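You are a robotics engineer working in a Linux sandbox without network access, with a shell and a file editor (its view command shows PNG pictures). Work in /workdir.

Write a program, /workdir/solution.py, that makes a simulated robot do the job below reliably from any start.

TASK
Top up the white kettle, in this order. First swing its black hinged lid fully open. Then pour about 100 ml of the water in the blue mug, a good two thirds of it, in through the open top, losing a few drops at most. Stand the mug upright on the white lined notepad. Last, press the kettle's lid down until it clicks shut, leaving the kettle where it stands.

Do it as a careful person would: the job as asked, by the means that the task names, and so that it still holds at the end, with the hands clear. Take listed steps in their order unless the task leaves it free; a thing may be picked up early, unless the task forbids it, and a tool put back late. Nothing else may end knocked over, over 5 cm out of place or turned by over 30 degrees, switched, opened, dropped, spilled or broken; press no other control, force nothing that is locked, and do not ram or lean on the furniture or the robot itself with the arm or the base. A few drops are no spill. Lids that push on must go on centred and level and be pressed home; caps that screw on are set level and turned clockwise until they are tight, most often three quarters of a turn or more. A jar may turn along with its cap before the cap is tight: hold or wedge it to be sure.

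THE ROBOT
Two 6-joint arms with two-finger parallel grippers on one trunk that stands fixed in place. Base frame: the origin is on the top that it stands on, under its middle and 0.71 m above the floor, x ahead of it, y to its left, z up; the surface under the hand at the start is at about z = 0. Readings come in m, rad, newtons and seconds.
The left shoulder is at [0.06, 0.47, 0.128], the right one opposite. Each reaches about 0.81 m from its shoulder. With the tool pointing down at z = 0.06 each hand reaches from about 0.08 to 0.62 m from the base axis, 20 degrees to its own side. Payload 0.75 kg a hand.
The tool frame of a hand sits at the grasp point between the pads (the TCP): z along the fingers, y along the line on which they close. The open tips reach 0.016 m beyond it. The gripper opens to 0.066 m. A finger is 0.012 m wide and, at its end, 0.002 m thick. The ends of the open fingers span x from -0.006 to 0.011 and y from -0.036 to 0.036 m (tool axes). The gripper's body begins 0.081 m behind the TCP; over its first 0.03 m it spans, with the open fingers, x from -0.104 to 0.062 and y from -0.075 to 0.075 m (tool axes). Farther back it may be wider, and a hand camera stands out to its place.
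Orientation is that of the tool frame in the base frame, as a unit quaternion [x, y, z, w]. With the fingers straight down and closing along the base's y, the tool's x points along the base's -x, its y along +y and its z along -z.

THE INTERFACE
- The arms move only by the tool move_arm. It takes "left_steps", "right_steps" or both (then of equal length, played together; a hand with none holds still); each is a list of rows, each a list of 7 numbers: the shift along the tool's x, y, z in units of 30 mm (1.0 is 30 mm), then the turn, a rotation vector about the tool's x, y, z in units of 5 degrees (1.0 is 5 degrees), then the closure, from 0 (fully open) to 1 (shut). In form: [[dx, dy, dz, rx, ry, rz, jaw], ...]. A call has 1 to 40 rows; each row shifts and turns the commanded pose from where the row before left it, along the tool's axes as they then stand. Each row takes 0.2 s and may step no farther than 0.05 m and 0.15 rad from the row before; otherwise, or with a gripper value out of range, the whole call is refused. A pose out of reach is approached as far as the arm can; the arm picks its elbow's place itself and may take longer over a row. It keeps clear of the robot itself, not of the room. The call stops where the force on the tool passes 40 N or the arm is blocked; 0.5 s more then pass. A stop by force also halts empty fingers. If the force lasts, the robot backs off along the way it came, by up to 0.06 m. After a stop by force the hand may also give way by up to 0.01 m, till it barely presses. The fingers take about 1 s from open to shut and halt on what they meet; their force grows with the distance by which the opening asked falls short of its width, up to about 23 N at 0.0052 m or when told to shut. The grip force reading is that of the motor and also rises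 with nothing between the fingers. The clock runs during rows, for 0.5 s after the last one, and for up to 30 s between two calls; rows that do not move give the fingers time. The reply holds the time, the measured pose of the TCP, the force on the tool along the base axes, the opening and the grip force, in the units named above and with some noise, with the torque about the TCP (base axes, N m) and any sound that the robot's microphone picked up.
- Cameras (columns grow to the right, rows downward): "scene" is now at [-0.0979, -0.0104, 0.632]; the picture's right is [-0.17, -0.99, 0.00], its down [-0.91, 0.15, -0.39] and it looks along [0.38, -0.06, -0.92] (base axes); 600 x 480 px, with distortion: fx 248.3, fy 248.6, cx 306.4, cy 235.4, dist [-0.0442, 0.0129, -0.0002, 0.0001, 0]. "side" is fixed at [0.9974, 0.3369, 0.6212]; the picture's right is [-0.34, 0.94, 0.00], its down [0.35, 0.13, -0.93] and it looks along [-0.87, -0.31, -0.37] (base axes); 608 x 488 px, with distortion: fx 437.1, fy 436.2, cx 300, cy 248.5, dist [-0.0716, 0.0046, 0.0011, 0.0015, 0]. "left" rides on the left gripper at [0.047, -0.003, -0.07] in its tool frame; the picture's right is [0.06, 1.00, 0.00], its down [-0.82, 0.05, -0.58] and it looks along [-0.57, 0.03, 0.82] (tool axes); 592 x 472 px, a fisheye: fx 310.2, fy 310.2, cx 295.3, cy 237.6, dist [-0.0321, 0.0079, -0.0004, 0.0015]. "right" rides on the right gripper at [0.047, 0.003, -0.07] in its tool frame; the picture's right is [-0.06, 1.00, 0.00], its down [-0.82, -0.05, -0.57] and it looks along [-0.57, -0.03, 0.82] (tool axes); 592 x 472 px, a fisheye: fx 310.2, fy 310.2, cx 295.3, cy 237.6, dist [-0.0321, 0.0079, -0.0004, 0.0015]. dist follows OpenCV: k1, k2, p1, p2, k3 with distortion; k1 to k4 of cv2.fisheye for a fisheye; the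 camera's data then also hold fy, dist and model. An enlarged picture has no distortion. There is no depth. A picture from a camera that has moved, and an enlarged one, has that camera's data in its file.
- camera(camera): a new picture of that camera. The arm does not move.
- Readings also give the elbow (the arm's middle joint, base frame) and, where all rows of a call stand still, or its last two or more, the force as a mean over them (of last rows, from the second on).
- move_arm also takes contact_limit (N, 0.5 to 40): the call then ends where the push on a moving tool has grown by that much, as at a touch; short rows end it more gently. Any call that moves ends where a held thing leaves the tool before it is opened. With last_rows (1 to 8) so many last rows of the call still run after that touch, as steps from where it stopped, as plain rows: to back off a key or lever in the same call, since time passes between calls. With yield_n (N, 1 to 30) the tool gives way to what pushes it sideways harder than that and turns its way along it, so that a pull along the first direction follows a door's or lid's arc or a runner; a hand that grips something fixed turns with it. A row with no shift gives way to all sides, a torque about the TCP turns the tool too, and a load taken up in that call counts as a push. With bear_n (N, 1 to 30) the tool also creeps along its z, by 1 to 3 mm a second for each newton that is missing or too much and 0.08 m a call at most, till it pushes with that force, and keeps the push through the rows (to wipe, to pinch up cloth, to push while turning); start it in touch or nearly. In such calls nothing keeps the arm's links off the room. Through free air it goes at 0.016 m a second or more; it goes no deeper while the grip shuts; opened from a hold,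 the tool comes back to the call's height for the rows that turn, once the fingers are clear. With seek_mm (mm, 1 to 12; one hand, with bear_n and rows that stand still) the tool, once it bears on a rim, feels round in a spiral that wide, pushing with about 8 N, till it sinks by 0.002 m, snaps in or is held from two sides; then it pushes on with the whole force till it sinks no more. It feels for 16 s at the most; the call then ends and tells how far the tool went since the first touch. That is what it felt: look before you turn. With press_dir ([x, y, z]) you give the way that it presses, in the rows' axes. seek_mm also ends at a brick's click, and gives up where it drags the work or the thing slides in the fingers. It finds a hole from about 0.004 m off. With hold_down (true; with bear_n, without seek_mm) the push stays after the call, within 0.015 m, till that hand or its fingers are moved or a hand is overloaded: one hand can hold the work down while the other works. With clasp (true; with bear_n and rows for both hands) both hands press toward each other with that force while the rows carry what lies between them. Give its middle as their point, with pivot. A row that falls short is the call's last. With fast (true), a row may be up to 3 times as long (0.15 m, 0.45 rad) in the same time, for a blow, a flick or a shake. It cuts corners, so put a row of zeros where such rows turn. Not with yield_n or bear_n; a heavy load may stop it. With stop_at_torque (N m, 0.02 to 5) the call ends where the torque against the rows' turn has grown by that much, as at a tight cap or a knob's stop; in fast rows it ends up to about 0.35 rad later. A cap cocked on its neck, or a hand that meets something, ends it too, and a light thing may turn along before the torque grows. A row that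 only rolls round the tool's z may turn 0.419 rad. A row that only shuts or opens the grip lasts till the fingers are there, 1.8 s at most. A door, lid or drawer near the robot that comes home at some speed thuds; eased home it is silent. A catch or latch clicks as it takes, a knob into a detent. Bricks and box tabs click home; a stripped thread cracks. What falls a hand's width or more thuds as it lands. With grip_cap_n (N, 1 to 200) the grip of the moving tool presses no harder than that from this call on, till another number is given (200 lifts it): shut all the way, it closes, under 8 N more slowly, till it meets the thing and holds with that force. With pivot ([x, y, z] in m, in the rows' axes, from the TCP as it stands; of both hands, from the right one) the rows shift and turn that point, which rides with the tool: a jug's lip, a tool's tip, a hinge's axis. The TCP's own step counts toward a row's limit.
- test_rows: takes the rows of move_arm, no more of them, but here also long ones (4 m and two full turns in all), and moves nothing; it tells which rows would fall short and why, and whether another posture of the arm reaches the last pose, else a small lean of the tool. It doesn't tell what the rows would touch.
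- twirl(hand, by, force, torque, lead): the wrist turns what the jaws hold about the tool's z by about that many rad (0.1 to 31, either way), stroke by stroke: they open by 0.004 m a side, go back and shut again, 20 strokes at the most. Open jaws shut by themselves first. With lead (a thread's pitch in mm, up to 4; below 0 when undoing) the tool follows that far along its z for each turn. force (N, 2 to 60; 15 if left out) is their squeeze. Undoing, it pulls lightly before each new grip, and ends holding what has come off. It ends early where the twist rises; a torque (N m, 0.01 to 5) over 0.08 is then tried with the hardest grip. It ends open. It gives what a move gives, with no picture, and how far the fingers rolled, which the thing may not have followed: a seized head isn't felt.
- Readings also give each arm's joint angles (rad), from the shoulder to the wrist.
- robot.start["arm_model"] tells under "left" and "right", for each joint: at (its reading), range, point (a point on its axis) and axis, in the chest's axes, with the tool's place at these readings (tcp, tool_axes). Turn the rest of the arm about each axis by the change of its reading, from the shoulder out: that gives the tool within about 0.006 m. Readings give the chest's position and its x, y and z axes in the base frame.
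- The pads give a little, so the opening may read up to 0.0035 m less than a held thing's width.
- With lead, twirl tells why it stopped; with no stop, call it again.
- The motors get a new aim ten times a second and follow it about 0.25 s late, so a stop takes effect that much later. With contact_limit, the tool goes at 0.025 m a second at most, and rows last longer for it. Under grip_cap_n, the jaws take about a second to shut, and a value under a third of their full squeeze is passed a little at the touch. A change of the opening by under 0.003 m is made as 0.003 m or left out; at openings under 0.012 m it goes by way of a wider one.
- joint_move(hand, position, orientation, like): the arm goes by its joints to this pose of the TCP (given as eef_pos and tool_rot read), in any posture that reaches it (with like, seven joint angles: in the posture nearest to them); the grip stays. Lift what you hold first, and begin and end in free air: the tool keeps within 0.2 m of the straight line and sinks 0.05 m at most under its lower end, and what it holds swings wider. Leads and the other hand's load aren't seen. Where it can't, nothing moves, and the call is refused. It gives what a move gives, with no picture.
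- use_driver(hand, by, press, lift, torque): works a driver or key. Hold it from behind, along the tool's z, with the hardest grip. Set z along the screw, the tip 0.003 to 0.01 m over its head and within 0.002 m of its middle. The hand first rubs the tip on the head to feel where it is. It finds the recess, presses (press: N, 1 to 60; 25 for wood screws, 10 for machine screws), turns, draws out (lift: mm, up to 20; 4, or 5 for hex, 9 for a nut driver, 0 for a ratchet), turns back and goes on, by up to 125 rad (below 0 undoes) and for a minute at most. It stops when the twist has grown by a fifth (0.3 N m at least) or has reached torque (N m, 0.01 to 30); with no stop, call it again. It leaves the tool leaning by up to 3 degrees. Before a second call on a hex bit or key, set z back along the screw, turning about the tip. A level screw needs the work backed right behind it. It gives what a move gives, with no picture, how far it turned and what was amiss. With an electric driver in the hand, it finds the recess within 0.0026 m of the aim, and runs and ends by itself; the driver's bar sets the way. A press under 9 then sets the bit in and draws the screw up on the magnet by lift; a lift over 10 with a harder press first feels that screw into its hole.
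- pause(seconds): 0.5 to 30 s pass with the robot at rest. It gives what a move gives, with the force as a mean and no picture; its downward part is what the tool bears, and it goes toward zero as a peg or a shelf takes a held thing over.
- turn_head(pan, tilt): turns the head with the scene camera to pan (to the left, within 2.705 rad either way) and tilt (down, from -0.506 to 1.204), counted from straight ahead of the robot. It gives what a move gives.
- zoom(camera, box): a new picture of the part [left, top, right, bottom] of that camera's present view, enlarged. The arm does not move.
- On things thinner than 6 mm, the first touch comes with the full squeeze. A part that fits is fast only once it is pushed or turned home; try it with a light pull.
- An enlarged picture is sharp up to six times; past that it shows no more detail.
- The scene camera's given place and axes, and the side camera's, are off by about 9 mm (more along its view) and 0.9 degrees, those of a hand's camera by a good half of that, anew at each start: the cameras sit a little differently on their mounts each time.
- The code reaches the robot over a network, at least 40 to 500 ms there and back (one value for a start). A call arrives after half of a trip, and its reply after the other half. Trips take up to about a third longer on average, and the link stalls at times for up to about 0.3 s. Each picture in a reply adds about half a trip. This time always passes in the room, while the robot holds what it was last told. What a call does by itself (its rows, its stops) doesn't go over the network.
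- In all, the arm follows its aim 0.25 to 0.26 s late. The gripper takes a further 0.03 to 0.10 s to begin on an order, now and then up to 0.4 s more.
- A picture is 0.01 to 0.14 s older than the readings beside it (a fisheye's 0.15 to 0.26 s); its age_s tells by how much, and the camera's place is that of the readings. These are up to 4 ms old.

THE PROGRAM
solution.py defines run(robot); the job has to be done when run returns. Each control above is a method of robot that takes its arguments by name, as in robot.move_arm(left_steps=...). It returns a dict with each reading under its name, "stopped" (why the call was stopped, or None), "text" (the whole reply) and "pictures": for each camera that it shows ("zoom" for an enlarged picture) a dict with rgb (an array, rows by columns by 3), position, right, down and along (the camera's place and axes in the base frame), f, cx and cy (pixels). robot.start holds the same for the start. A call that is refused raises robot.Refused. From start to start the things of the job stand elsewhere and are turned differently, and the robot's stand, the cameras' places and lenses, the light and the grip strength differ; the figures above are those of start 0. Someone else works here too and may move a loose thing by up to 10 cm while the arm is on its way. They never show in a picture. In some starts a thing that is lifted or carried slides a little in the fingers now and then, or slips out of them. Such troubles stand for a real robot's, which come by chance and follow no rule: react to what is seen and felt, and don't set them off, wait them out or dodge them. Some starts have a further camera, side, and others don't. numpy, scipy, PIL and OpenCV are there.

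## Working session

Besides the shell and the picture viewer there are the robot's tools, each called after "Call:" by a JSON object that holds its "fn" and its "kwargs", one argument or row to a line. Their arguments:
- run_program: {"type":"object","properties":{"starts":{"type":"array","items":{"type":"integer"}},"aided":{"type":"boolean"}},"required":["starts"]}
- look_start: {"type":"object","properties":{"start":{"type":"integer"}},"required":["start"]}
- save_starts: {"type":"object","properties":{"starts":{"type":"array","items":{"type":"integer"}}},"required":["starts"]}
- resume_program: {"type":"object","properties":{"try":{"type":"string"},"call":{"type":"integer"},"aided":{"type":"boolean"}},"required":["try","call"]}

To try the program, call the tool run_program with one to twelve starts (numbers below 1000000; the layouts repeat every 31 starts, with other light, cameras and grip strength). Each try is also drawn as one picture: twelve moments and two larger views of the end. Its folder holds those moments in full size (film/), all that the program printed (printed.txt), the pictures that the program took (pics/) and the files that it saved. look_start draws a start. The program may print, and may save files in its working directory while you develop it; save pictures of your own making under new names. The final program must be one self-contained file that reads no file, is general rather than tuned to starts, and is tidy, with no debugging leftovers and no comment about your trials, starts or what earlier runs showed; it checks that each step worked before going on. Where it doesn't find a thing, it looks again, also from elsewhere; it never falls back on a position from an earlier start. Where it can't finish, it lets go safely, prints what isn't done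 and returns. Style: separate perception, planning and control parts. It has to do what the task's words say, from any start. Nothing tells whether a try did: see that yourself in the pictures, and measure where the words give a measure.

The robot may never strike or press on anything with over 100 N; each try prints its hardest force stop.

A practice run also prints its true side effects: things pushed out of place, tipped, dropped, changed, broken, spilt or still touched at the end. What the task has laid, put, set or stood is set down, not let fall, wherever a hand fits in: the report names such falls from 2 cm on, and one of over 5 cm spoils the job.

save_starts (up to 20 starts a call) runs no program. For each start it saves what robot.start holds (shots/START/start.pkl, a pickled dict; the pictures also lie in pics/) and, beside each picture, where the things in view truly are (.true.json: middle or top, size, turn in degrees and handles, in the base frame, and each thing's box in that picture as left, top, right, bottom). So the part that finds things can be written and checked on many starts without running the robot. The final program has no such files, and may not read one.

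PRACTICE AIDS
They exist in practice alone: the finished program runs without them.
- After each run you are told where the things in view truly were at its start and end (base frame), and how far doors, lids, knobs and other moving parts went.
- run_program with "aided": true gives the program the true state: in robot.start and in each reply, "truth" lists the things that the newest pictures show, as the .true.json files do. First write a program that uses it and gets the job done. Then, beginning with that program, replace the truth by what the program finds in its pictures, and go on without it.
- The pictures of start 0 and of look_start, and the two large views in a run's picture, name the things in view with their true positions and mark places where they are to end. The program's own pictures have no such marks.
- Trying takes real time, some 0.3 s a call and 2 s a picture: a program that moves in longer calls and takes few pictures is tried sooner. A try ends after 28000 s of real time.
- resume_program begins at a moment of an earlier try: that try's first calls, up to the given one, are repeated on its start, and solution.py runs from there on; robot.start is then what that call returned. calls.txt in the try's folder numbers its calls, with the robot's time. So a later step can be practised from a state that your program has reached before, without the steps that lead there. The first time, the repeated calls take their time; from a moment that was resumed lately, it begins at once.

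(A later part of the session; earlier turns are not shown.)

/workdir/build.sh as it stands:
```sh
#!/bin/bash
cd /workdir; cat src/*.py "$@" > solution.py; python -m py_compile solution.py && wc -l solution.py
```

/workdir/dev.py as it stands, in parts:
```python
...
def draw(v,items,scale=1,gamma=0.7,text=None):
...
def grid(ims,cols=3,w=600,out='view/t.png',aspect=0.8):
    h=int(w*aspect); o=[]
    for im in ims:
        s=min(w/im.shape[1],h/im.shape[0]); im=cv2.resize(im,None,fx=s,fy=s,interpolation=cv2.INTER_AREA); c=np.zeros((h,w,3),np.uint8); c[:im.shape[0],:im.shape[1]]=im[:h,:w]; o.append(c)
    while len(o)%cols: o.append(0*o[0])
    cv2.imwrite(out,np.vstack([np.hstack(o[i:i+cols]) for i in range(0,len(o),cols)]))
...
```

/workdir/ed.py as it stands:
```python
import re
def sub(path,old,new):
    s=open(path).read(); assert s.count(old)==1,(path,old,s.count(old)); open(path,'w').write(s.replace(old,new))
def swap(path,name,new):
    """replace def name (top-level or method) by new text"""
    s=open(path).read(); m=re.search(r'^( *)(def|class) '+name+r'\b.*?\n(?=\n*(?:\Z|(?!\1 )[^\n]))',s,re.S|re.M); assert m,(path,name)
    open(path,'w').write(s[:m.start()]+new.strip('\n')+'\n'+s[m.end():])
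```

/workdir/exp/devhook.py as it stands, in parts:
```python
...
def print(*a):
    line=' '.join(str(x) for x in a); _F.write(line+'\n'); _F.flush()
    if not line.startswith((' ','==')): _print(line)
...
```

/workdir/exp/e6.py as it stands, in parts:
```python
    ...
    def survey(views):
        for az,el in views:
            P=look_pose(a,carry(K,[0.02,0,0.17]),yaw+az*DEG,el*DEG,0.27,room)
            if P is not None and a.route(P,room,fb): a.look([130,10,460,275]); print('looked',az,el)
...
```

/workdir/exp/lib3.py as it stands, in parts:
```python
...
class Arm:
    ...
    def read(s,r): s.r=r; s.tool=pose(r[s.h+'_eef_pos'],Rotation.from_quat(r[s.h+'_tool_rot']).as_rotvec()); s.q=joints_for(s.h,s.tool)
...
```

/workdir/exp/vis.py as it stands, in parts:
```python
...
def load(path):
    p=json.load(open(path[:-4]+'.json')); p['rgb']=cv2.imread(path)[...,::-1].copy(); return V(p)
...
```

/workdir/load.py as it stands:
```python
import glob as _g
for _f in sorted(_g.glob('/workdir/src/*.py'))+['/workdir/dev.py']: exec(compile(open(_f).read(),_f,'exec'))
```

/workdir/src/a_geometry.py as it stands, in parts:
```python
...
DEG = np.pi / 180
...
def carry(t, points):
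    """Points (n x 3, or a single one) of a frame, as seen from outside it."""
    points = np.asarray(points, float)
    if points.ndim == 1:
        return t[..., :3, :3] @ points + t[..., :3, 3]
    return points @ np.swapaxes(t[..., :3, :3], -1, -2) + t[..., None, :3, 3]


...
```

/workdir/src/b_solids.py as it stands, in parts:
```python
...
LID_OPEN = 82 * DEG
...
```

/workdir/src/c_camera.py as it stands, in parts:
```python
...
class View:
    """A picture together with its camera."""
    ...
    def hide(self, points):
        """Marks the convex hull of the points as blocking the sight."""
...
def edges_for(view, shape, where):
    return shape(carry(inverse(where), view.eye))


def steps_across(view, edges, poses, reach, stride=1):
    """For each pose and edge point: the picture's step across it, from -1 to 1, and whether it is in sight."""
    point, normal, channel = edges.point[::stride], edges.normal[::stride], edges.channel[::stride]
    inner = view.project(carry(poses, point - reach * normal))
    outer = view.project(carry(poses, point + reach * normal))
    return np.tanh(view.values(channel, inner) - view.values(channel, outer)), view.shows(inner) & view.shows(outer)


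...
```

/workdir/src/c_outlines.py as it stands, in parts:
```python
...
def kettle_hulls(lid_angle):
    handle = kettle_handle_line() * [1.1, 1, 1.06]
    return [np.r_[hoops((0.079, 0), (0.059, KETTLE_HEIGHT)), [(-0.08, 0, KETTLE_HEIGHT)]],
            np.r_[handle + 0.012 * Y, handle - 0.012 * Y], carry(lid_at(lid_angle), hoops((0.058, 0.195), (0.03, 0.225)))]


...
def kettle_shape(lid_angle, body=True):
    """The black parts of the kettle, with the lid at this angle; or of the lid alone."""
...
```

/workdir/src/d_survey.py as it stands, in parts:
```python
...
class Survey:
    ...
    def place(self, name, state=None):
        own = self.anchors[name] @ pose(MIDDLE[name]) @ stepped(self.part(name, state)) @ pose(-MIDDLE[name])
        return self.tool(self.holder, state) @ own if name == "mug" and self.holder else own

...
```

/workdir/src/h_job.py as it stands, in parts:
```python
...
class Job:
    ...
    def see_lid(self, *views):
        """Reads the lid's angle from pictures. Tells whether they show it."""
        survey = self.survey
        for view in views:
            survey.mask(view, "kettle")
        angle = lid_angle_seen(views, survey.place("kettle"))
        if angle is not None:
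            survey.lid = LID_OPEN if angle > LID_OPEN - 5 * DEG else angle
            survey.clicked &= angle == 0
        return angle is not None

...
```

Call:
{"fn": "run_program", "kwargs": {
  "starts": [22,23,24,25,26,27,28,30],
  "aided": true
}}

```text
start 22: the program ran to its end; ended at 190 s after 96 calls; force stops 0; side effects: none; picture: runs/022_start22/film.png
truly, at the start (base frame, m): kettle lid middle [0.219, -0.012, 0.199], turned to -0.0 degrees (shut 0.0, open 82.0); mug middle [0.068, -0.214, 0.048], turned -46.0 degrees; kettle middle [0.238, 0.008, 0.098], turned 47.0 degrees; scribble pad middle [0.269, -0.346, 0.005], turned -7.0 degrees; thick black marker middle [0.332, 0.503, 0.008], turned -97.0 degrees; long double marker cap middle [0.302, 0.483, 0.006], turned 81.0 degrees; broad pen nib middle [0.276, 0.466, 0.004], turned to 0.0 degrees (shut 0.0, open 2.0); grey twin-tip pen middle [0.337, 0.456, 0.004], turned -100.0 degrees; peach gel pen middle [0.346, 0.465, 0.005], turned -99.0 degrees; black sign pen middle [0.357, 0.439, 0.005], turned -99.0 degrees; black double marker middle [0.367, 0.472, 0.005], turned -99.0 degrees; olive gel pen middle [0.333, 0.529, 0.004], turned -94.0 degrees; black brush pen middle [0.373, 0.484, 0.005], turned -98.0 degrees; frosted gel pen middle [0.3, 0.381, 0.004], turned -97.0 degrees; grey rollerball pen middle [0.334, 0.565, 0.005], turned -92.0 degrees; aqua click pen middle [0.399, 0.506, 0.005], turned -104.0 degrees
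truly, at the end (base frame, m): kettle lid middle [0.219, -0.011, 0.199], turned to -0.0 degrees (shut 0.0, open 82.0); mug middle [0.26, -0.351, 0.058], turned -161.0 degrees; kettle middle [0.238, 0.009, 0.098], turned 47.0 degrees; scribble pad middle [0.269, -0.346, 0.005], turned -7.0 degrees; long double marker cap middle [0.302, 0.483, 0.006], turned 81.0 degrees; thick black marker middle [0.332, 0.503, 0.008], turned -97.0 degrees; grey twin-tip pen middle [0.337, 0.456, 0.004], turned -100.0 degrees; peach gel pen middle [0.346, 0.465, 0.005], turned -99.0 degrees; black sign pen middle [0.357, 0.439, 0.005], turned -99.0 degrees; black double marker middle [0.367, 0.472, 0.005], turned -99.0 degrees; black brush pen middle [0.373, 0.484, 0.005], turned -98.0 degrees; olive gel pen middle [0.333, 0.529, 0.004], turned -94.0 degrees; wooden pen tray middle [0.285, -0.55, 0.012], turned 0.0 degrees; frosted gel pen middle [0.3, 0.381, 0.004], turned -97.0 degrees; grey rollerball pen middle [0.334, 0.565, 0.005], turned -92.0 degrees; aqua click pen middle [0.399, 0.506, 0.005], turned -104.0 degrees
truly, parts that move: kettle lid turns from 0 (shut) to 82 (open) degrees: -0 at the start, -0 to 82 on the way, -0 at the end; broad pen nib turns from 0 (shut) to 2 (open) degrees: 0 at the start, 0 to 0 on the way, 0 at the end; kettle switch turns from 0 (shut) to 14 (open) degrees: -0 at the start, -0 to -0 on the way, 0 at the end; right table drawer slides from 0 (shut) to 280 (open) mm: 0 at the start, 0 to 0 on the way, 0 at the end
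poured about 98 of 139 ml
Done.
clock 188.2 cpu 37.166010011

start 23: the program ran to its end; ended at 157 s after 90 calls; force stops 0; side effects: none; picture: runs/022_start23/film.png
truly, at the start (base frame, m): kettle lid middle [0.229, 0.049, 0.199], turned to -0.0 degrees (shut 0.0, open 82.0); mug middle [0.052, -0.217, 0.048], turned 105.0 degrees; kettle middle [0.257, 0.043, 0.098], turned -10.0 degrees; scribble pad middle [0.204, -0.175, 0.005], turned -92.0 degrees; grey twin marker middle [0.324, 0.426, 0.011], turned -88.0 degrees; wooden pen tray middle [0.285, -0.45, 0.012], turned 0.0 degrees; short grey twin marker cap middle [0.26, 0.424, 0.011], turned 92.0 degrees; frosted gel pen middle [0.3, 0.481, 0.004], turned -97.0 degrees; blue gel pen middle [0.29, 0.414, 0.009], turned -89.0 degrees; white gel pen middle [0.286, 0.456, 0.004], turned -90.0 degrees; long grey twin marker cap middle [0.363, 0.427, 0.012], turned -88.0 degrees; black charcoal pencil middle [0.308, 0.441, 0.004], turned -88.0 degrees; red twin marker middle [0.323, 0.432, 0.005], turned -88.0 degrees; white gel pen cap middle [0.34, 0.456, 0.004], turned -90.0 degrees; blue gel pen cap middle [0.35, 0.416, 0.009], turned -89.0 degrees; red gel pen middle [0.293, 0.42, 0.004], turned -88.0 degrees
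truly, at the end (base frame, m): kettle lid middle [0.229, 0.049, 0.199], turned to -0.0 degrees (shut 0.0, open 82.0); mug middle [0.191, -0.168, 0.058], turned 159.0 degrees; kettle middle [0.257, 0.043, 0.098], turned -10.0 degrees; scribble pad middle [0.204, -0.175, 0.005], turned -92.0 degrees; grey twin marker middle [0.324, 0.426, 0.011], turned -88.0 degrees; short grey twin marker cap middle [0.26, 0.424, 0.011], turned 92.0 degrees; wooden pen tray middle [0.285, -0.45, 0.012], turned 0.0 degrees; frosted gel pen middle [0.3, 0.481, 0.004], turned -97.0 degrees; blue gel pen middle [0.29, 0.414, 0.009], turned -89.0 degrees; white gel pen middle [0.286, 0.456, 0.004], turned -90.0 degrees; long grey twin marker cap middle [0.363, 0.427, 0.012], turned -88.0 degrees; black charcoal pencil middle [0.308, 0.441, 0.004], turned -88.0 degrees; red twin marker middle [0.323, 0.432, 0.005], turned -88.0 degrees; white gel pen cap middle [0.34, 0.456, 0.004], turned -90.0 degrees; blue gel pen cap middle [0.35, 0.416, 0.009], turned -89.0 degrees; red gel pen middle [0.293, 0.42, 0.004], turned -88.0 degrees
truly, parts that move: kettle lid turns from 0 (shut) to 82 (open) degrees: -0 at the start, -0 to 82 on the way, -0 at the end; kettle switch turns from 0 (shut) to 14 (open) degrees: -0 at the start, -0 to -0 on the way, 0 at the end; right table drawer slides from 0 (shut) to 280 (open) mm: 0 at the start, 0 to 0 on the way, 0 at the end
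poured about 102 of 137 ml
Done.
clock 155.4 cpu 32.521863167

start 24: the program ran to its end; ended at 199 s after 97 calls; force stops 0; side effects: none; picture: runs/022_start24/film.png
truly, at the start (base frame, m): kettle lid middle [0.235, 0.059, 0.199], turned to -0.0 degrees (shut 0.0, open 82.0); mug middle [0.016, -0.202, 0.048], turned -145.0 degrees; kettle middle [0.234, 0.087, 0.098], turned 94.0 degrees; scribble pad middle [0.208, -0.222, 0.005], turned 117.0 degrees; grey twin marker middle [0.324, 0.426, 0.011], turned -88.0 degrees; wooden pen tray middle [0.285, -0.45, 0.012], turned 0.0 degrees; short grey twin marker cap middle [0.26, 0.424, 0.011], turned 92.0 degrees; frosted gel pen middle [0.3, 0.481, 0.004], turned -97.0 degrees; blue gel pen middle [0.29, 0.414, 0.009], turned -89.0 degrees; white gel pen middle [0.286, 0.456, 0.004], turned -90.0 degrees; long grey twin marker cap middle [0.363, 0.427, 0.012], turned -88.0 degrees; black charcoal pencil middle [0.308, 0.441, 0.004], turned -88.0 degrees; red twin marker middle [0.323, 0.432, 0.005], turned -88.0 degrees; white gel pen cap middle [0.34, 0.456, 0.004], turned -90.0 degrees; blue gel pen cap middle [0.35, 0.416, 0.009], turned -89.0 degrees; red gel pen middle [0.293, 0.42, 0.004], turned -88.0 degrees
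truly, at the end (base frame, m): kettle lid middle [0.235, 0.06, 0.199], turned to -0.0 degrees (shut 0.0, open 82.0); mug middle [0.222, -0.222, 0.058], turned -19.0 degrees; kettle middle [0.234, 0.087, 0.098], turned 94.0 degrees; scribble pad middle [0.208, -0.222, 0.005], turned 117.0 degrees; grey twin marker middle [0.324, 0.426, 0.011], turned -88.0 degrees; long grey twin marker cap middle [0.363, 0.427, 0.012], turned -88.0 degrees; short grey twin marker cap middle [0.26, 0.424, 0.011], turned 92.0 degrees; blue gel pen middle [0.29, 0.414, 0.009], turned -89.0 degrees; frosted gel pen middle [0.3, 0.481, 0.004], turned -97.0 degrees; black charcoal pencil middle [0.308, 0.441, 0.004], turned -88.0 degrees; white gel pen middle [0.286, 0.456, 0.004], turned -90.0 degrees; blue gel pen cap middle [0.35, 0.416, 0.009], turned -89.0 degrees; wooden pen tray middle [0.285, -0.45, 0.012], turned 0.0 degrees; dark sketching pencil middle [0.319, 0.409, 0.004], turned -90.0 degrees; black fine liner middle [0.321, 0.401, 0.004], turned -90.0 degrees; black gel pen middle [0.298, 0.392, 0.004], turned -90.0 degrees
truly, parts that move: kettle lid turns from 0 (shut) to 82 (open) degrees: -0 at the start, -0 to 82 on the way, -0 at the end; kettle switch turns from 0 (shut) to 14 (open) degrees: -0 at the start, -0 to -0 on the way, 0 at the end; right table drawer slides from 0 (shut) to 280 (open) mm: 0 at the start, 0 to 0 on the way, 0 at the end
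poured about 100 of 136 ml
Done.
clock 196.6 cpu 35.928822039

start 25: the program ran to its end; ended at 177 s after 95 calls; force stops 0; side effects: none; picture: runs/022_start25/film.png
truly, at the start (base frame, m): kettle lid middle [0.245, 0.004, 0.199], turned to -0.0 degrees (shut 0.0, open 82.0); mug middle [0.111, -0.225, 0.048], turned -131.0 degrees; kettle middle [0.235, 0.03, 0.098], turned 112.0 degrees; scribble pad middle [0.339, -0.242, 0.005], turned 74.0 degrees; grey twin marker middle [0.324, 0.426, 0.011], turned -88.0 degrees; wooden pen tray middle [0.285, -0.45, 0.012], turned 0.0 degrees; short grey twin marker cap middle [0.26, 0.424, 0.011], turned 92.0 degrees; frosted gel pen middle [0.3, 0.481, 0.004], turned -97.0 degrees; blue gel pen middle [0.29, 0.414, 0.009], turned -89.0 degrees; white gel pen middle [0.286, 0.456, 0.004], turned -90.0 degrees; long grey twin marker cap middle [0.363, 0.427, 0.012], turned -88.0 degrees; black charcoal pencil middle [0.308, 0.441, 0.004], turned -88.0 degrees; red twin marker middle [0.323, 0.432, 0.005], turned -88.0 degrees; white gel pen cap middle [0.34, 0.456, 0.004], turned -90.0 degrees; blue gel pen cap middle [0.35, 0.416, 0.009], turned -89.0 degrees; red gel pen middle [0.293, 0.42, 0.004], turned -88.0 degrees
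truly, at the end (base frame, m): kettle lid middle [0.245, 0.004, 0.199], turned to -0.0 degrees (shut 0.0, open 82.0); mug middle [0.332, -0.253, 0.058], turned -120.0 degrees; kettle middle [0.235, 0.03, 0.098], turned 112.0 degrees; scribble pad middle [0.339, -0.242, 0.005], turned 74.0 degrees; grey twin marker middle [0.324, 0.426, 0.011], turned -88.0 degrees; short grey twin marker cap middle [0.26, 0.424, 0.011], turned 92.0 degrees; frosted gel pen middle [0.3, 0.481, 0.004], turned -97.0 degrees; blue gel pen middle [0.29, 0.414, 0.009], turned -89.0 degrees; white gel pen middle [0.286, 0.456, 0.004], turned -90.0 degrees; black charcoal pencil middle [0.308, 0.441, 0.004], turned -88.0 degrees; red twin marker middle [0.323, 0.432, 0.005], turned -88.0 degrees; long grey twin marker cap middle [0.363, 0.427, 0.012], turned -88.0 degrees; white gel pen cap middle [0.34, 0.456, 0.004], turned -90.0 degrees; wooden pen tray middle [0.285, -0.45, 0.012], turned 0.0 degrees; red gel pen middle [0.293, 0.42, 0.004], turned -88.0 degrees; blue gel pen cap middle [0.35, 0.416, 0.009], turned -89.0 degrees
truly, parts that move: kettle lid turns from 0 (shut) to 82 (open) degrees: -0 at the start, -0 to 82 on the way, -0 at the end; kettle switch turns from 0 (shut) to 14 (open) degrees: -0 at the start, -0 to -0 on the way, 0 at the end; right table drawer slides from 0 (shut) to 280 (open) mm: 0 at the start, 0 to 0 on the way, 0 at the end
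poured about 104 of 136 ml
Done.
clock 174.8 cpu 35.256356209

start 26: the program ran to its end; ended at 335 s after 144 calls; force stops 0; side effects: none; picture: runs/022_start26/film.png
truly, at the start (base frame, m): kettle lid middle [0.318, 0.097, 0.199], turned to -0.0 degrees (shut 0.0, open 82.0); mug middle [0.037, -0.104, 0.048], turned -3.0 degrees; kettle middle [0.301, 0.075, 0.098], turned -127.0 degrees; scribble pad middle [0.339, -0.221, 0.005], turned 124.0 degrees; grey twin marker middle [0.324, 0.426, 0.011], turned -88.0 degrees; wooden pen tray middle [0.285, -0.45, 0.012], turned 0.0 degrees; short grey twin marker cap middle [0.26, 0.424, 0.011], turned 92.0 degrees; frosted gel pen middle [0.3, 0.481, 0.004], turned -97.0 degrees; blue gel pen middle [0.29, 0.414, 0.009], turned -89.0 degrees; white gel pen middle [0.286, 0.456, 0.004], turned -90.0 degrees; long grey twin marker cap middle [0.363, 0.427, 0.012], turned -88.0 degrees; black charcoal pencil middle [0.308, 0.441, 0.004], turned -88.0 degrees; red twin marker middle [0.323, 0.432, 0.005], turned -88.0 degrees; white gel pen cap middle [0.34, 0.456, 0.004], turned -90.0 degrees; blue gel pen cap middle [0.35, 0.416, 0.009], turned -89.0 degrees; red gel pen middle [0.293, 0.42, 0.004], turned -88.0 degrees
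truly, at the end (base frame, m): kettle lid middle [0.318, 0.097, 0.199], turned to -0.0 degrees (shut 0.0, open 82.0); mug middle [0.345, -0.23, 0.058], turned -20.0 degrees; kettle middle [0.301, 0.075, 0.098], turned -127.0 degrees; scribble pad middle [0.339, -0.221, 0.005], turned 124.0 degrees; grey twin marker middle [0.324, 0.426, 0.011], turned -88.0 degrees; short grey twin marker cap middle [0.26, 0.424, 0.011], turned 92.0 degrees; blue gel pen middle [0.29, 0.414, 0.009], turned -89.0 degrees; frosted gel pen middle [0.3, 0.481, 0.004], turned -97.0 degrees; wooden pen tray middle [0.285, -0.45, 0.012], turned 0.0 degrees; white gel pen middle [0.286, 0.456, 0.004], turned -90.0 degrees; black charcoal pencil middle [0.308, 0.441, 0.004], turned -88.0 degrees; long grey twin marker cap middle [0.363, 0.427, 0.012], turned -88.0 degrees; red twin marker middle [0.323, 0.432, 0.005], turned -88.0 degrees; white gel pen cap middle [0.34, 0.456, 0.004], turned -90.0 degrees; blue gel pen cap middle [0.35, 0.416, 0.009], turned -89.0 degrees; dark sketching pencil middle [0.319, 0.409, 0.004], turned -90.0 degrees
truly, parts that move: kettle lid turns from 0 (shut) to 82 (open) degrees: -0 at the start, -0 to 82 on the way, -0 at the end; kettle switch turns from 0 (shut) to 14 (open) degrees: -0 at the start, -0 to -0 on the way, 0 at the end; right table drawer slides from 0 (shut) to 280 (open) mm: 0 at the start, 0 to 0 on the way, 0 at the end
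poured about 102 of 136 ml
Done.
clock 330.1 cpu 51.036539698

start 27: the program ran to its end; ended at 191 s after 94 calls; force stops 0; side effects: none; picture: runs/022_start27/film.png
truly, at the start (base frame, m): kettle lid middle [0.241, 0.003, 0.199], turned to -0.0 degrees (shut 0.0, open 82.0); mug middle [-0.026, -0.178, 0.048], turned -140.0 degrees; kettle middle [0.215, -0.007, 0.098], turned -159.0 degrees; scribble pad middle [0.202, -0.262, 0.005], turned 166.0 degrees; grey twin marker middle [0.324, 0.426, 0.011], turned -88.0 degrees; short grey twin marker cap middle [0.26, 0.423, 0.011], turned 92.0 degrees; frosted gel pen middle [0.3, 0.481, 0.004], turned -97.0 degrees; blue gel pen middle [0.291, 0.414, 0.009], turned -89.0 degrees; white gel pen middle [0.286, 0.456, 0.004], turned -90.0 degrees; long grey twin marker cap middle [0.363, 0.427, 0.012], turned -88.0 degrees; black charcoal pencil middle [0.308, 0.441, 0.004], turned -88.0 degrees; red twin marker middle [0.323, 0.432, 0.005], turned -88.0 degrees; white gel pen cap middle [0.34, 0.456, 0.004], turned -90.0 degrees; blue gel pen cap middle [0.35, 0.415, 0.009], turned -89.0 degrees; red gel pen middle [0.293, 0.42, 0.004], turned -88.0 degrees; short red twin marker cap middle [0.258, 0.43, 0.004], turned 92.0 degrees
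truly, at the end (base frame, m): kettle lid middle [0.241, 0.003, 0.199], turned to -0.0 degrees (shut 0.0, open 82.0); mug middle [0.218, -0.247, 0.058], turned 54.0 degrees; kettle middle [0.214, -0.007, 0.098], turned -159.0 degrees; scribble pad middle [0.202, -0.262, 0.005], turned 166.0 degrees; grey twin marker middle [0.324, 0.426, 0.011], turned -88.0 degrees; short grey twin marker cap middle [0.26, 0.423, 0.011], turned 92.0 degrees; frosted gel pen middle [0.3, 0.481, 0.004], turned -97.0 degrees; blue gel pen middle [0.291, 0.414, 0.009], turned -89.0 degrees; wooden pen tray middle [0.285, -0.45, 0.012], turned 0.0 degrees; white gel pen middle [0.286, 0.456, 0.004], turned -90.0 degrees; long grey twin marker cap middle [0.363, 0.427, 0.012], turned -88.0 degrees; black charcoal pencil middle [0.308, 0.441, 0.004], turned -88.0 degrees; red twin marker middle [0.323, 0.432, 0.005], turned -88.0 degrees; white gel pen cap middle [0.34, 0.456, 0.004], turned -90.0 degrees; blue gel pen cap middle [0.35, 0.415, 0.009], turned -89.0 degrees; red gel pen middle [0.293, 0.42, 0.004], turned -88.0 degrees
truly, parts that move: kettle lid turns from 0 (shut) to 82 (open) degrees: -0 at the start, -0 to 82 on the way, -0 at the end; kettle switch turns from 0 (shut) to 14 (open) degrees: -0 at the start, -0 to -0 on the way, 0 at the end; right table drawer slides from 0 (shut) to 280 (open) mm: 0 at the start, 0 to 0 on the way, 0 at the end
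poured about 103 of 140 ml
Done.
clock 188.4 cpu 35.133933265

start 28: the program ran to its end; ended at 513 s after 265 calls; force stops 0; side effects: none; picture: runs/022_start28/film.png
truly, at the start (base frame, m): kettle lid middle [0.239, 0.084, 0.199], turned to -0.0 degrees (shut 0.0, open 82.0); mug middle [0.15, -0.154, 0.048], turned 5.0 degrees; kettle middle [0.211, 0.083, 0.098], turned -176.0 degrees; scribble pad middle [0.416, -0.241, 0.005], turned 114.0 degrees; grey twin marker middle [0.324, 0.426, 0.011], turned -88.0 degrees; wooden pen tray middle [0.285, -0.45, 0.012], turned 0.0 degrees; short grey twin marker cap middle [0.26, 0.424, 0.011], turned 92.0 degrees; frosted gel pen middle [0.3, 0.481, 0.004], turned -97.0 degrees; blue gel pen middle [0.29, 0.414, 0.009], turned -89.0 degrees; white gel pen middle [0.286, 0.456, 0.004], turned -90.0 degrees; long grey twin marker cap middle [0.363, 0.427, 0.012], turned -88.0 degrees; black charcoal pencil middle [0.308, 0.441, 0.004], turned -88.0 degrees; red twin marker middle [0.323, 0.432, 0.005], turned -88.0 degrees; white gel pen cap middle [0.34, 0.456, 0.004], turned -90.0 degrees; blue gel pen cap middle [0.35, 0.416, 0.009], turned -89.0 degrees; red gel pen middle [0.293, 0.42, 0.004], turned -88.0 degrees
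truly, at the end (base frame, m): kettle lid middle [0.237, 0.084, 0.199], turned to -0.0 degrees (shut 0.0, open 82.0); mug middle [0.403, -0.232, 0.058], turned 160.0 degrees; kettle middle [0.209, 0.081, 0.098], turned -174.0 degrees; scribble pad middle [0.416, -0.241, 0.005], turned 114.0 degrees; grey twin marker middle [0.324, 0.426, 0.011], turned -88.0 degrees; short grey twin marker cap middle [0.26, 0.424, 0.011], turned 92.0 degrees; blue gel pen middle [0.29, 0.414, 0.009], turned -89.0 degrees; frosted gel pen middle [0.3, 0.481, 0.004], turned -97.0 degrees; white gel pen middle [0.286, 0.456, 0.004], turned -90.0 degrees; long grey twin marker cap middle [0.363, 0.427, 0.012], turned -88.0 degrees; black charcoal pencil middle [0.308, 0.441, 0.004], turned -88.0 degrees; white gel pen cap middle [0.34, 0.456, 0.004], turned -90.0 degrees; blue gel pen cap middle [0.35, 0.416, 0.009], turned -89.0 degrees; red gel pen middle [0.293, 0.42, 0.004], turned -88.0 degrees; short red twin marker cap middle [0.258, 0.43, 0.004], turned 92.0 degrees; wooden pen tray middle [0.285, -0.45, 0.012], turned 0.0 degrees
truly, parts that move: kettle lid turns from 0 (shut) to 82 (open) degrees: -0 at the start, -0 to 82 on the way, -0 at the end; kettle switch turns from 0 (shut) to 14 (open) degrees: -0 at the start, -0 to -0 on the way, 0 at the end; right table drawer slides from 0 (shut) to 280 (open) mm: 0 at the start, 0 to 0 on the way, 0 at the end
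poured about 101 of 135 ml
finish: the kettle is not where it was
finish: the fingers missed the lid's knob
finish: the kettle is not where it was
finish: the kettle is not where it was
finish: the fingers missed the lid's knob
finish: the fingers missed the lid's knob
Not done: check the work
clock 513.1 cpu 118.568584829

start 30: the program ran to its end; ended at 207 s after 97 calls; force stops 0; side effects: none; picture: runs/022_start30/film.png
truly, at the start (base frame, m): kettle lid middle [0.276, 0.002, 0.199], turned to -0.0 degrees (shut 0.0, open 82.0); mug middle [0.041, -0.204, 0.048], turned -11.0 degrees; kettle middle [0.25, 0.013, 0.098], turned 158.0 degrees; scribble pad middle [0.251, -0.254, 0.005], turned -89.0 degrees; wooden pen tray middle [0.285, -0.5, 0.012], turned 0.0 degrees; frosted gel pen middle [0.3, 0.431, 0.004], turned -97.0 degrees; grey twin-tip pen middle [0.337, 0.506, 0.004], turned -100.0 degrees; black sign pen middle [0.357, 0.489, 0.005], turned -99.0 degrees; broad pen nib middle [0.276, 0.516, 0.004], turned to 0.0 degrees (shut 0.0, open 2.0); long double marker cap middle [0.302, 0.533, 0.006], turned 81.0 degrees; peach gel pen middle [0.346, 0.515, 0.005], turned -99.0 degrees; thick black marker middle [0.332, 0.553, 0.008], turned -97.0 degrees; white gel pen middle [0.286, 0.406, 0.004], turned -90.0 degrees; grey twin marker middle [0.324, 0.376, 0.011], turned -88.0 degrees; black double marker middle [0.367, 0.522, 0.005], turned -99.0 degrees; white gel pen cap middle [0.34, 0.406, 0.004], turned -90.0 degrees
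truly, at the end (base frame, m): kettle lid middle [0.275, 0.002, 0.199], turned to -0.0 degrees (shut 0.0, open 82.0); mug middle [0.268, -0.26, 0.058], turned -10.0 degrees; kettle middle [0.249, 0.014, 0.098], turned 157.0 degrees; scribble pad middle [0.251, -0.254, 0.005], turned -89.0 degrees; frosted gel pen middle [0.3, 0.431, 0.004], turned -97.0 degrees; black sign pen middle [0.357, 0.489, 0.005], turned -99.0 degrees; grey twin-tip pen middle [0.337, 0.506, 0.004], turned -100.0 degrees; broad pen nib middle [0.276, 0.516, 0.004], turned to 0.0 degrees (shut 0.0, open 2.0); long double marker cap middle [0.302, 0.533, 0.006], turned 81.0 degrees; peach gel pen middle [0.346, 0.515, 0.005], turned -99.0 degrees; wooden pen tray middle [0.285, -0.5, 0.012], turned 0.0 degrees; grey twin marker middle [0.324, 0.376, 0.011], turned -88.0 degrees; white gel pen middle [0.286, 0.406, 0.004], turned -90.0 degrees; thick black marker middle [0.332, 0.553, 0.008], turned -97.0 degrees; white gel pen cap middle [0.34, 0.406, 0.004], turned -90.0 degrees; black double marker middle [0.367, 0.522, 0.005], turned -99.0 degrees
truly, parts that move: kettle lid turns from 0 (shut) to 82 (open) degrees: -0 at the start, -0 to 82 on the way, -0 at the end; broad pen nib turns from 0 (shut) to 2 (open) degrees: 0 at the start, 0 to 0 on the way, 0 at the end; kettle switch turns from 0 (shut) to 14 (open) degrees: -0 at the start, -0 to -0 on the way, 0 at the end; right table drawer slides from 0 (shut) to 280 (open) mm: 0 at the start, 0 to 0 on the way, 0 at the end
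poured about 104 of 138 ml
Done.
clock 203.8 cpu 35.905456904
```

```bash
cd /workdir; export OMP_NUM_THREADS=1; grep -n "" runs/022_start28/log.txt | grep -v " mv " | sed -n '/shut_lid/,$p' | head -60 | cut -c1-170; echo; for s in 22 23 24 25 26 27 28 30; do echo "$s: $(grep -o 'grip r.*' runs/022_start$s/log.txt | awk '{print $3}' | tr -d z | tr '\n' ' ')  NO: $(grep -c ' NO ' runs/022_start$s/log.txt) lid: $(grep lid_angle_seen runs/022_start$s/log.txt | awk '{printf "%s ", substr($2,1,4)}')"; done
```

```text
141:== shut_lid @125   cpu 54
142:== free_hands @125   cpu 54
145:  128 t282 left kettle ok 0.88 n116 h0.89 err [0.7 3.2 0. ] tilt 0.0/0 yaw 0.6 lid 81.9 at [0.21, 0.082] -175.0
147:  130 t284 left kettle ok 0.81 n67 h1.0 err [0.7 3.2 0. ] tilt 0.0/0 yaw 0.6 lid 81.9 at [0.21, 0.082] -175.0
149:  132 t287 left kettle ok 0.83 n64 h1.0 err [0.7 3.3 0. ] tilt 0.0/0 yaw 0.6 lid 81.9 at [0.21, 0.082] -175.0
152:    fingers left (0,) 0.0232
153:== swing_lid @135 left {'turn': 210, 'shut_lean': 20, 'open_lean': 20} cpu 56
155:     ! 137 heard: click
157:    fingers left (0.04,) 0.0403
159:  140 t305 left kettle ok 0.86 n61 h0.53 err [2.3 2.9 0. ] tilt 0.0/0 yaw 0.2 lid -0.0 at [0.209, 0.081] -174.0
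160:    lid_angle_seen 0.0
162:== take_stock @142   cpu 57
163:  143 t310 scene kettle ok 0.91 n105 h0.96 err [1.5 2.9 0. ] tilt 0.0/0 yaw 0.2 lid -0.0 at [0.209, 0.081] -174.0
164:  144 t310 scene mug ok 1.00 n109 h1.0 err [-0.7  5.2 -0.5] tilt 0.0/0
165:  145 t310 scene pad ok 1.00 n65 h1.0 err [ 2.3  4.5 -0. ] tilt 0.0/0
166:  147 t310 scene kettle ok 0.96 n110 h0.96 err [2.2 2.  0. ] tilt 0.0/0 yaw 0.2 lid -0.0 at [0.209, 0.081] -174.0
167:    lid_angle_seen 80.0
168:== stand_mug @147   cpu 58
169:  148 t310 scene pad ok 1.00 n65 h1.0 err [ 2.4  4.5 -0. ] tilt 0.0/0
170:== shut_lid @148   cpu 58
171:== free_hands @148   cpu 58
173:  150 t318 left kettle ok 0.60 n84 h1.0 err [2.4 2.3 0. ] tilt 0.0/0 yaw 0.2 lid -0.0 at [0.209, 0.081] -174.0
175:  152 t324 left kettle NO 0.41 n34 h1.0 err [2.4 2.3 0. ] tilt 0.0/0 yaw 0.2 lid -0.0 at [0.209, 0.081] -174.0
176:  152 t324 left kettle NO 0.52 n42 h1.0 err [2.4 2.3 0. ] tilt 0.0/0 yaw 0.2 lid -0.0 at [0.209, 0.081] -174.0
177:  153 t324 scene kettle NO 0.48 n48 h1.0 err [2.4 2.3 0. ] tilt 0.0/0 yaw 0.2 lid -0.0 at [0.209, 0.081] -174.0
178:  153 t324 scene kettle NO 0.60 n61 h1.0 err [2.4 2.3 0. ] tilt 0.0/0 yaw 0.2 lid -0.0 at [0.209, 0.081] -174.0
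179:finish: the kettle is not where it was
180:== take_stock @153   cpu 61
181:  154 t324 scene kettle NO 0.50 n49 h1.0 err [2.4 2.3 0. ] tilt 0.0/0 yaw 0.2 lid -0.0 at [0.209, 0.081] -174.0
182:  155 t324 scene kettle ok 0.72 n70 h1.0 err [ 4.8  0.5 -0. ] tilt 0.0/0 yaw -0.6 lid -0.0 at [0.209, 0.081] -174.0
183:  156 t324 scene mug ok 1.00 n109 h1.0 err [-0.7  5.4 -0.5] tilt 0.0/0
184:  157 t324 scene pad ok 1.00 n65 h1.0 err [ 2.5  4.5 -0. ] tilt 0.0/0
186:== take_stock @159   cpu 67
187:  160 t337 scene kettle ok 0.63 n93 h0.96 err [ 4.1  0.7 -0. ] tilt 0.0/0 yaw -0.7 lid -0.0 at [0.209, 0.081] -174.0
188:  161 t337 scene mug ok 1.00 n109 h1.0 err [-0.8  5.5 -0.5] tilt 0.0/0
189:  162 t337 scene pad ok 1.00 n65 h1.0 err [2.5 4.5 0. ] tilt 0.0/0
190:  164 t337 scene kettle ok 0.61 n91 h0.96 err [ 4.   0.7 -0. ] tilt 0.0/0 yaw -0.7 lid -0.0 at [0.209, 0.081] -174.0
191:    lid_angle_seen 84.0
192:== stand_mug @164   cpu 68
193:  165 t337 scene pad ok 1.00 n65 h1.0 err [ 2.6  4.4 -0. ] tilt 0.0/0
194:== shut_lid @165   cpu 68
195:== free_hands @165   cpu 68
197:  167 t346 left kettle NO 0.46 n50 h0.78 err [ 4.   0.7 -0. ] tilt 0.0/0 yaw -0.7 lid -0.0 at [0.209, 0.081] -174.0
198:  167 t346 left kettle NO 0.52 n57 h0.84 err [ 4.   0.7 -0. ] tilt 0.0/0 yaw -0.7 lid -0.0 at [0.209, 0.081] -174.0
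199:  168 t346 scene kettle ok 0.67 n90 h0.92 err [ 4.   0.7 -0. ] tilt 0.0/0 yaw -0.7 lid -0.0 at [0.209, 0.081] -174.0
201:  170 t350 left kettle NO 0.43 n36 h1.0 err [ 4.   0.7 -0. ] tilt 0.0/0 yaw -0.7 lid -0.0 at [0.209, 0.081] -174.0
202:  170 t350 left kettle NO 0.52 n41 h1.0 err [ 4.   0.7 -0. ] tilt 0.0/0 yaw -0.7 lid -0.0 at [0.209, 0.081] -174.0
203:  171 t350 scene kettle ok 0.61 n62 h1.0 err [ 4.   0.6 -0. ] tilt 0.0/0 yaw -0.7 lid -0.0 at [0.209, 0.081] -174.0
205:  173 t354 left kettle NO 0.33 n25 h1.0 err [ 4.   0.6 -0. ] tilt 0.0/0 yaw -0.7 lid -0.0 at [0.209, 0.081] -174.0
206:  173 t354 left kettle NO 0.41 n31 h1.0 err [ 4.   0.6 -0. ] tilt 0.0/0 yaw -0.7 lid -0.0 at [0.209, 0.081] -174.0
207:  174 t354 scene kettle ok 0.63 n69 h0.89 err [ 4.1  0.5 -0. ] tilt 0.0/0 yaw -0.8 lid -0.0 at [0.209, 0.081] -174.0
211:    fingers left (0,) 0.0
212:finish: the fingers missed the lid's knob
213:== take_stock @178   cpu 73
215:  180 t366 scene kettle NO 0.59 n68 h1.0 err [ 4.1  0.5 -0. ] tilt 0.0/0 yaw -0.8 lid -0.0 at [0.209, 0.081] -174.0
216:  181 t366 scene kettle ok 0.93 n68 h1.0 err [3.6 2.3 0. ] tilt 0.0/0 yaw 0.3 lid -0.0 at [0.209, 0.081] -174.0
217:  182 t366 scene mug ok 1.00 n109 h1.0 err [-0.7  5.5 -0.5] tilt 0.0/0
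218:  183 t366 scene pad ok 1.00 n65 h1.0 err [ 2.6  4.4 -0. ] tilt 0.0/0
220:== take_stock @185   cpu 78
221:  186 t377 scene kettle ok 0.95 n109 h0.96 err [2.7 2.1 0. ] tilt 0.0/0 yaw 0.2 lid -0.0 at [0.209, 0.081] -174.0

22: 69.8 69.8 69.8 69.7 69.6 70.2 70.2   NO: 1 lid: 84.0 82.0 0.0 0.0 
23: 68.6 68.5 68.6 68.7 68.4 69.0 69.0   NO: 0 lid: 84.0 80.0 0.0 0.0 
24: 69.1 69.0 69.5 69.0 68.7 69.0 69.0   NO: 1 lid: 82.0 84.0 0.0 0.0 
25: 69.1 69.1 69.0 69.3 68.9 70.8 70.9   NO: 0 lid: 82.0 82.0 0.0 0.0 
26: 69.1 69.6 69.5 66.1 66.1 66.5 66.4 66.2 66.4 66.4 70.5 70.4 70.4   NO: 0 lid: 82.0 82.0 0.0 0.0 
27: 68.5 68.5 68.4 73.7 73.7 73.8 73.8   NO: 2 lid: 80.0 86.0 0.0 0.0 
28: 67.9 68.2 68.1 69.3 69.3 69.2 69.1 69.1 69.3 69.3 68.4 68.5 68.8   NO: 40 lid: 80.0 80.0 0.0 80.0 84.0 82.0 80.0 82.0 82.0 
30: 71.1 70.9 71.2 76.6 76.2 82.0 82.1   NO: 0 lid: 82.0 82.0 0.0 0.0 
```

```bash
cd /workdir; export OMP_NUM_THREADS=1; cat > exp/t_lid2.py <<'E'
exec(open('load.py').read())
L=pickle.load(open('runs/022_start28/log.pkl','rb')); ims=[]
for n in (147,):
    e=[e for e in L if e['n']==n][-1]; v=View(e['pic']); v.pose=e['pose']; v.hidden=np.unpackbits(e['hidden'])[:v.hidden.size].reshape(v.hidden.shape).astype(np.float32)
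    ims+=[draw(v,[(kettle_shape(0),e['place'])],scale=2),draw(v,[(kettle_shape(80*DEG,False),e['place'])],scale=2)]
e=[e for e in L if e['name']=='kettle' and e['cam']=='scene' and e['lid']>1][0]; v=View(e['pic']); v.pose=e['pose']; ims.append(draw(v,[(kettle_shape(82*DEG,False),e['place'])],scale=2))
grid(ims,3,600,aspect=1)
E
python exp/t_lid2.py
```

```text
(no output)
```

View /workdir/view/t.png

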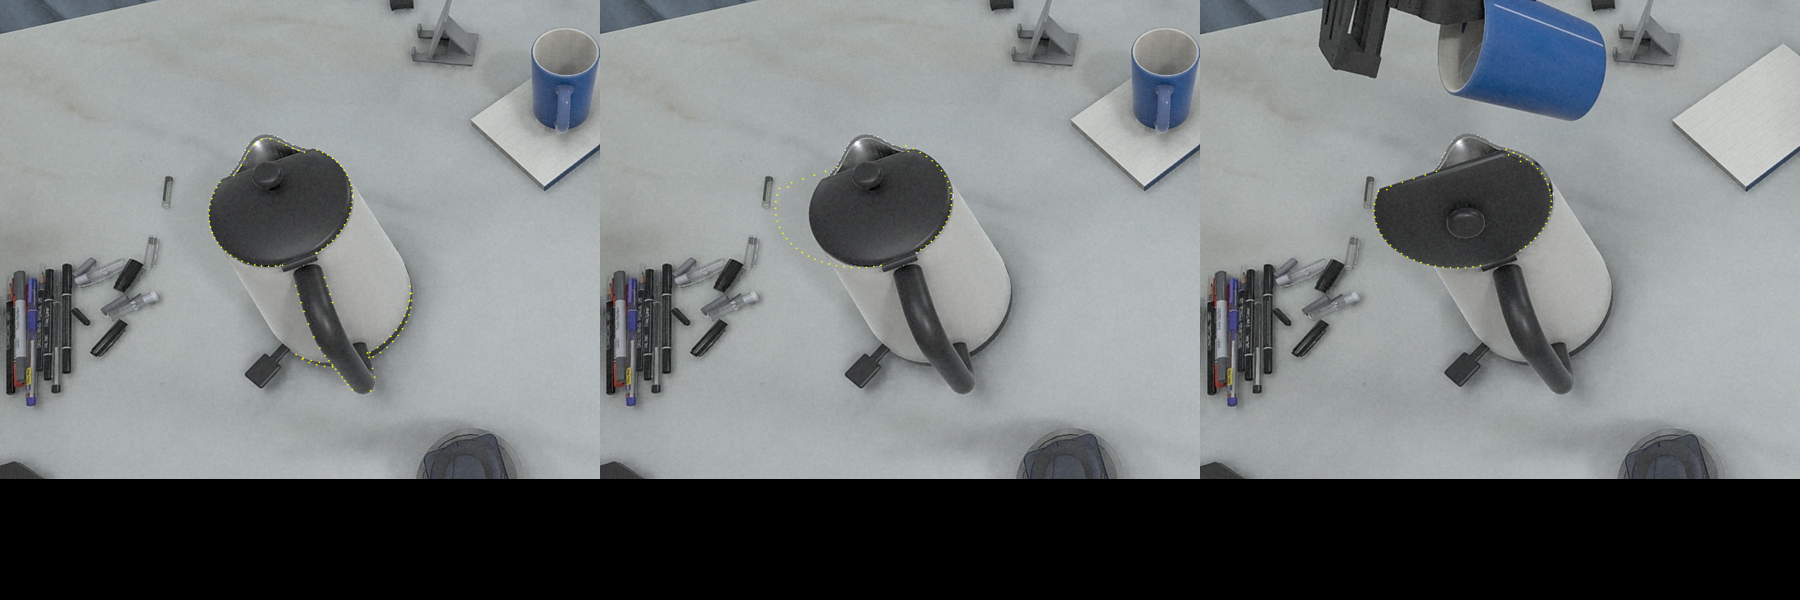

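```bash
cd /workdir; export OMP_NUM_THREADS=1; python - <<'E'
from ed import *
swap('src/d_water.py','lid_angle_seen','''
def lid_angle_seen(views, kettle, supposed):
    """The angle at which the lid stands, 0 if it is down, or None if the pictures do not tell.

    A raised lid's outline is sought only beside the kettle's top and handle, which are black either way."""
    for view in views:
        for hull in kettle_hulls(0.0)[1:]:
            view.hide(carry(kettle, hull))
    angles, agreement, counts = np.arange(60, 88, 2) * DEG, [], []
    for angle in angles:
        shape = kettle_shape(angle, body=False)
        step, shown = np.hstack([steps_across(view, edges_for(view, shape, kettle), kettle, 0.002) for view in views])
        agreement.append(step @ shown / (shown.sum() + 5) * (1 + 0.15 * (abs(angle - supposed) < DEG)))
        counts.append(shown.sum())
    if max(agreement) > 0.45:
        return angles[np.argmax(agreement)]
    return 0.0 if min(counts[-4:]) >= 12 and max(agreement) < 0.25 else None
''')
sub('src/h_job.py','lid_angle_seen(views, survey.place("kettle"))','lid_angle_seen(views, survey.place("kettle"), survey.lid)')
E
cat > exp/t_lid3.py <<'E'
exec(open('load.py').read())
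from collections import Counter
part=int(sys.argv[1]); C=Counter()
for f in sorted(glob.glob('runs/02[0-2]*/log.pkl'))[part::2]:
    L=pickle.load(open(f,'rb'))
    for e in L:
        if e['name']!='kettle' or not e['ok'] or 'kettle lid' not in e['truth']: continue
        tr=e['truth']['kettle lid']['now']
        if e['cam']=='scene' and e['pic'].get('dist') is not None: continue
        v=View(e['pic']); v.pose=e['pose']; v.hidden=np.unpackbits(e['hidden'])[:v.hidden.size].reshape(v.hidden.shape).astype(np.float32)
        a=lid_angle_seen([v],e['place'],LID_OPEN*(tr>40)); a=None if a is None else round(a/DEG)
        C[('scene' if e['cam']=='scene' else 'hand',round(tr/5)*5,a)]+=1
        if a is not None and abs(a-tr)>4.5: print(f,e['n'],e['cam'],tr,a)
for k in sorted(C,key=str): print(k,C[k])
E
python exp/t_lid3.py 0 > /tmp/a0 & python exp/t_lid3.py 1 > /tmp/a1; wait; cat /tmp/a0 /tmp/a1
```

```text
('hand', 0, 0) 51
('hand', 0, None) 6
('hand', 80, 80) 2
('hand', 80, 82) 51
('hand', 80, None) 3
('scene', 0, 0) 30
('scene', 80, 82) 26
('scene', 80, None) 1
('hand', 0, 0) 52
('hand', 0, None) 6
('hand', 80, 82) 56
('hand', 80, None) 4
('scene', 0, 0) 49
('scene', 0, None) 3
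('scene', 80, 82) 8
('scene', 80, 86) 1
('scene', 80, None) 2
```

```bash
cd /workdir; ./build.sh exp/devhook.py
```

```text
1992 solution.py
```

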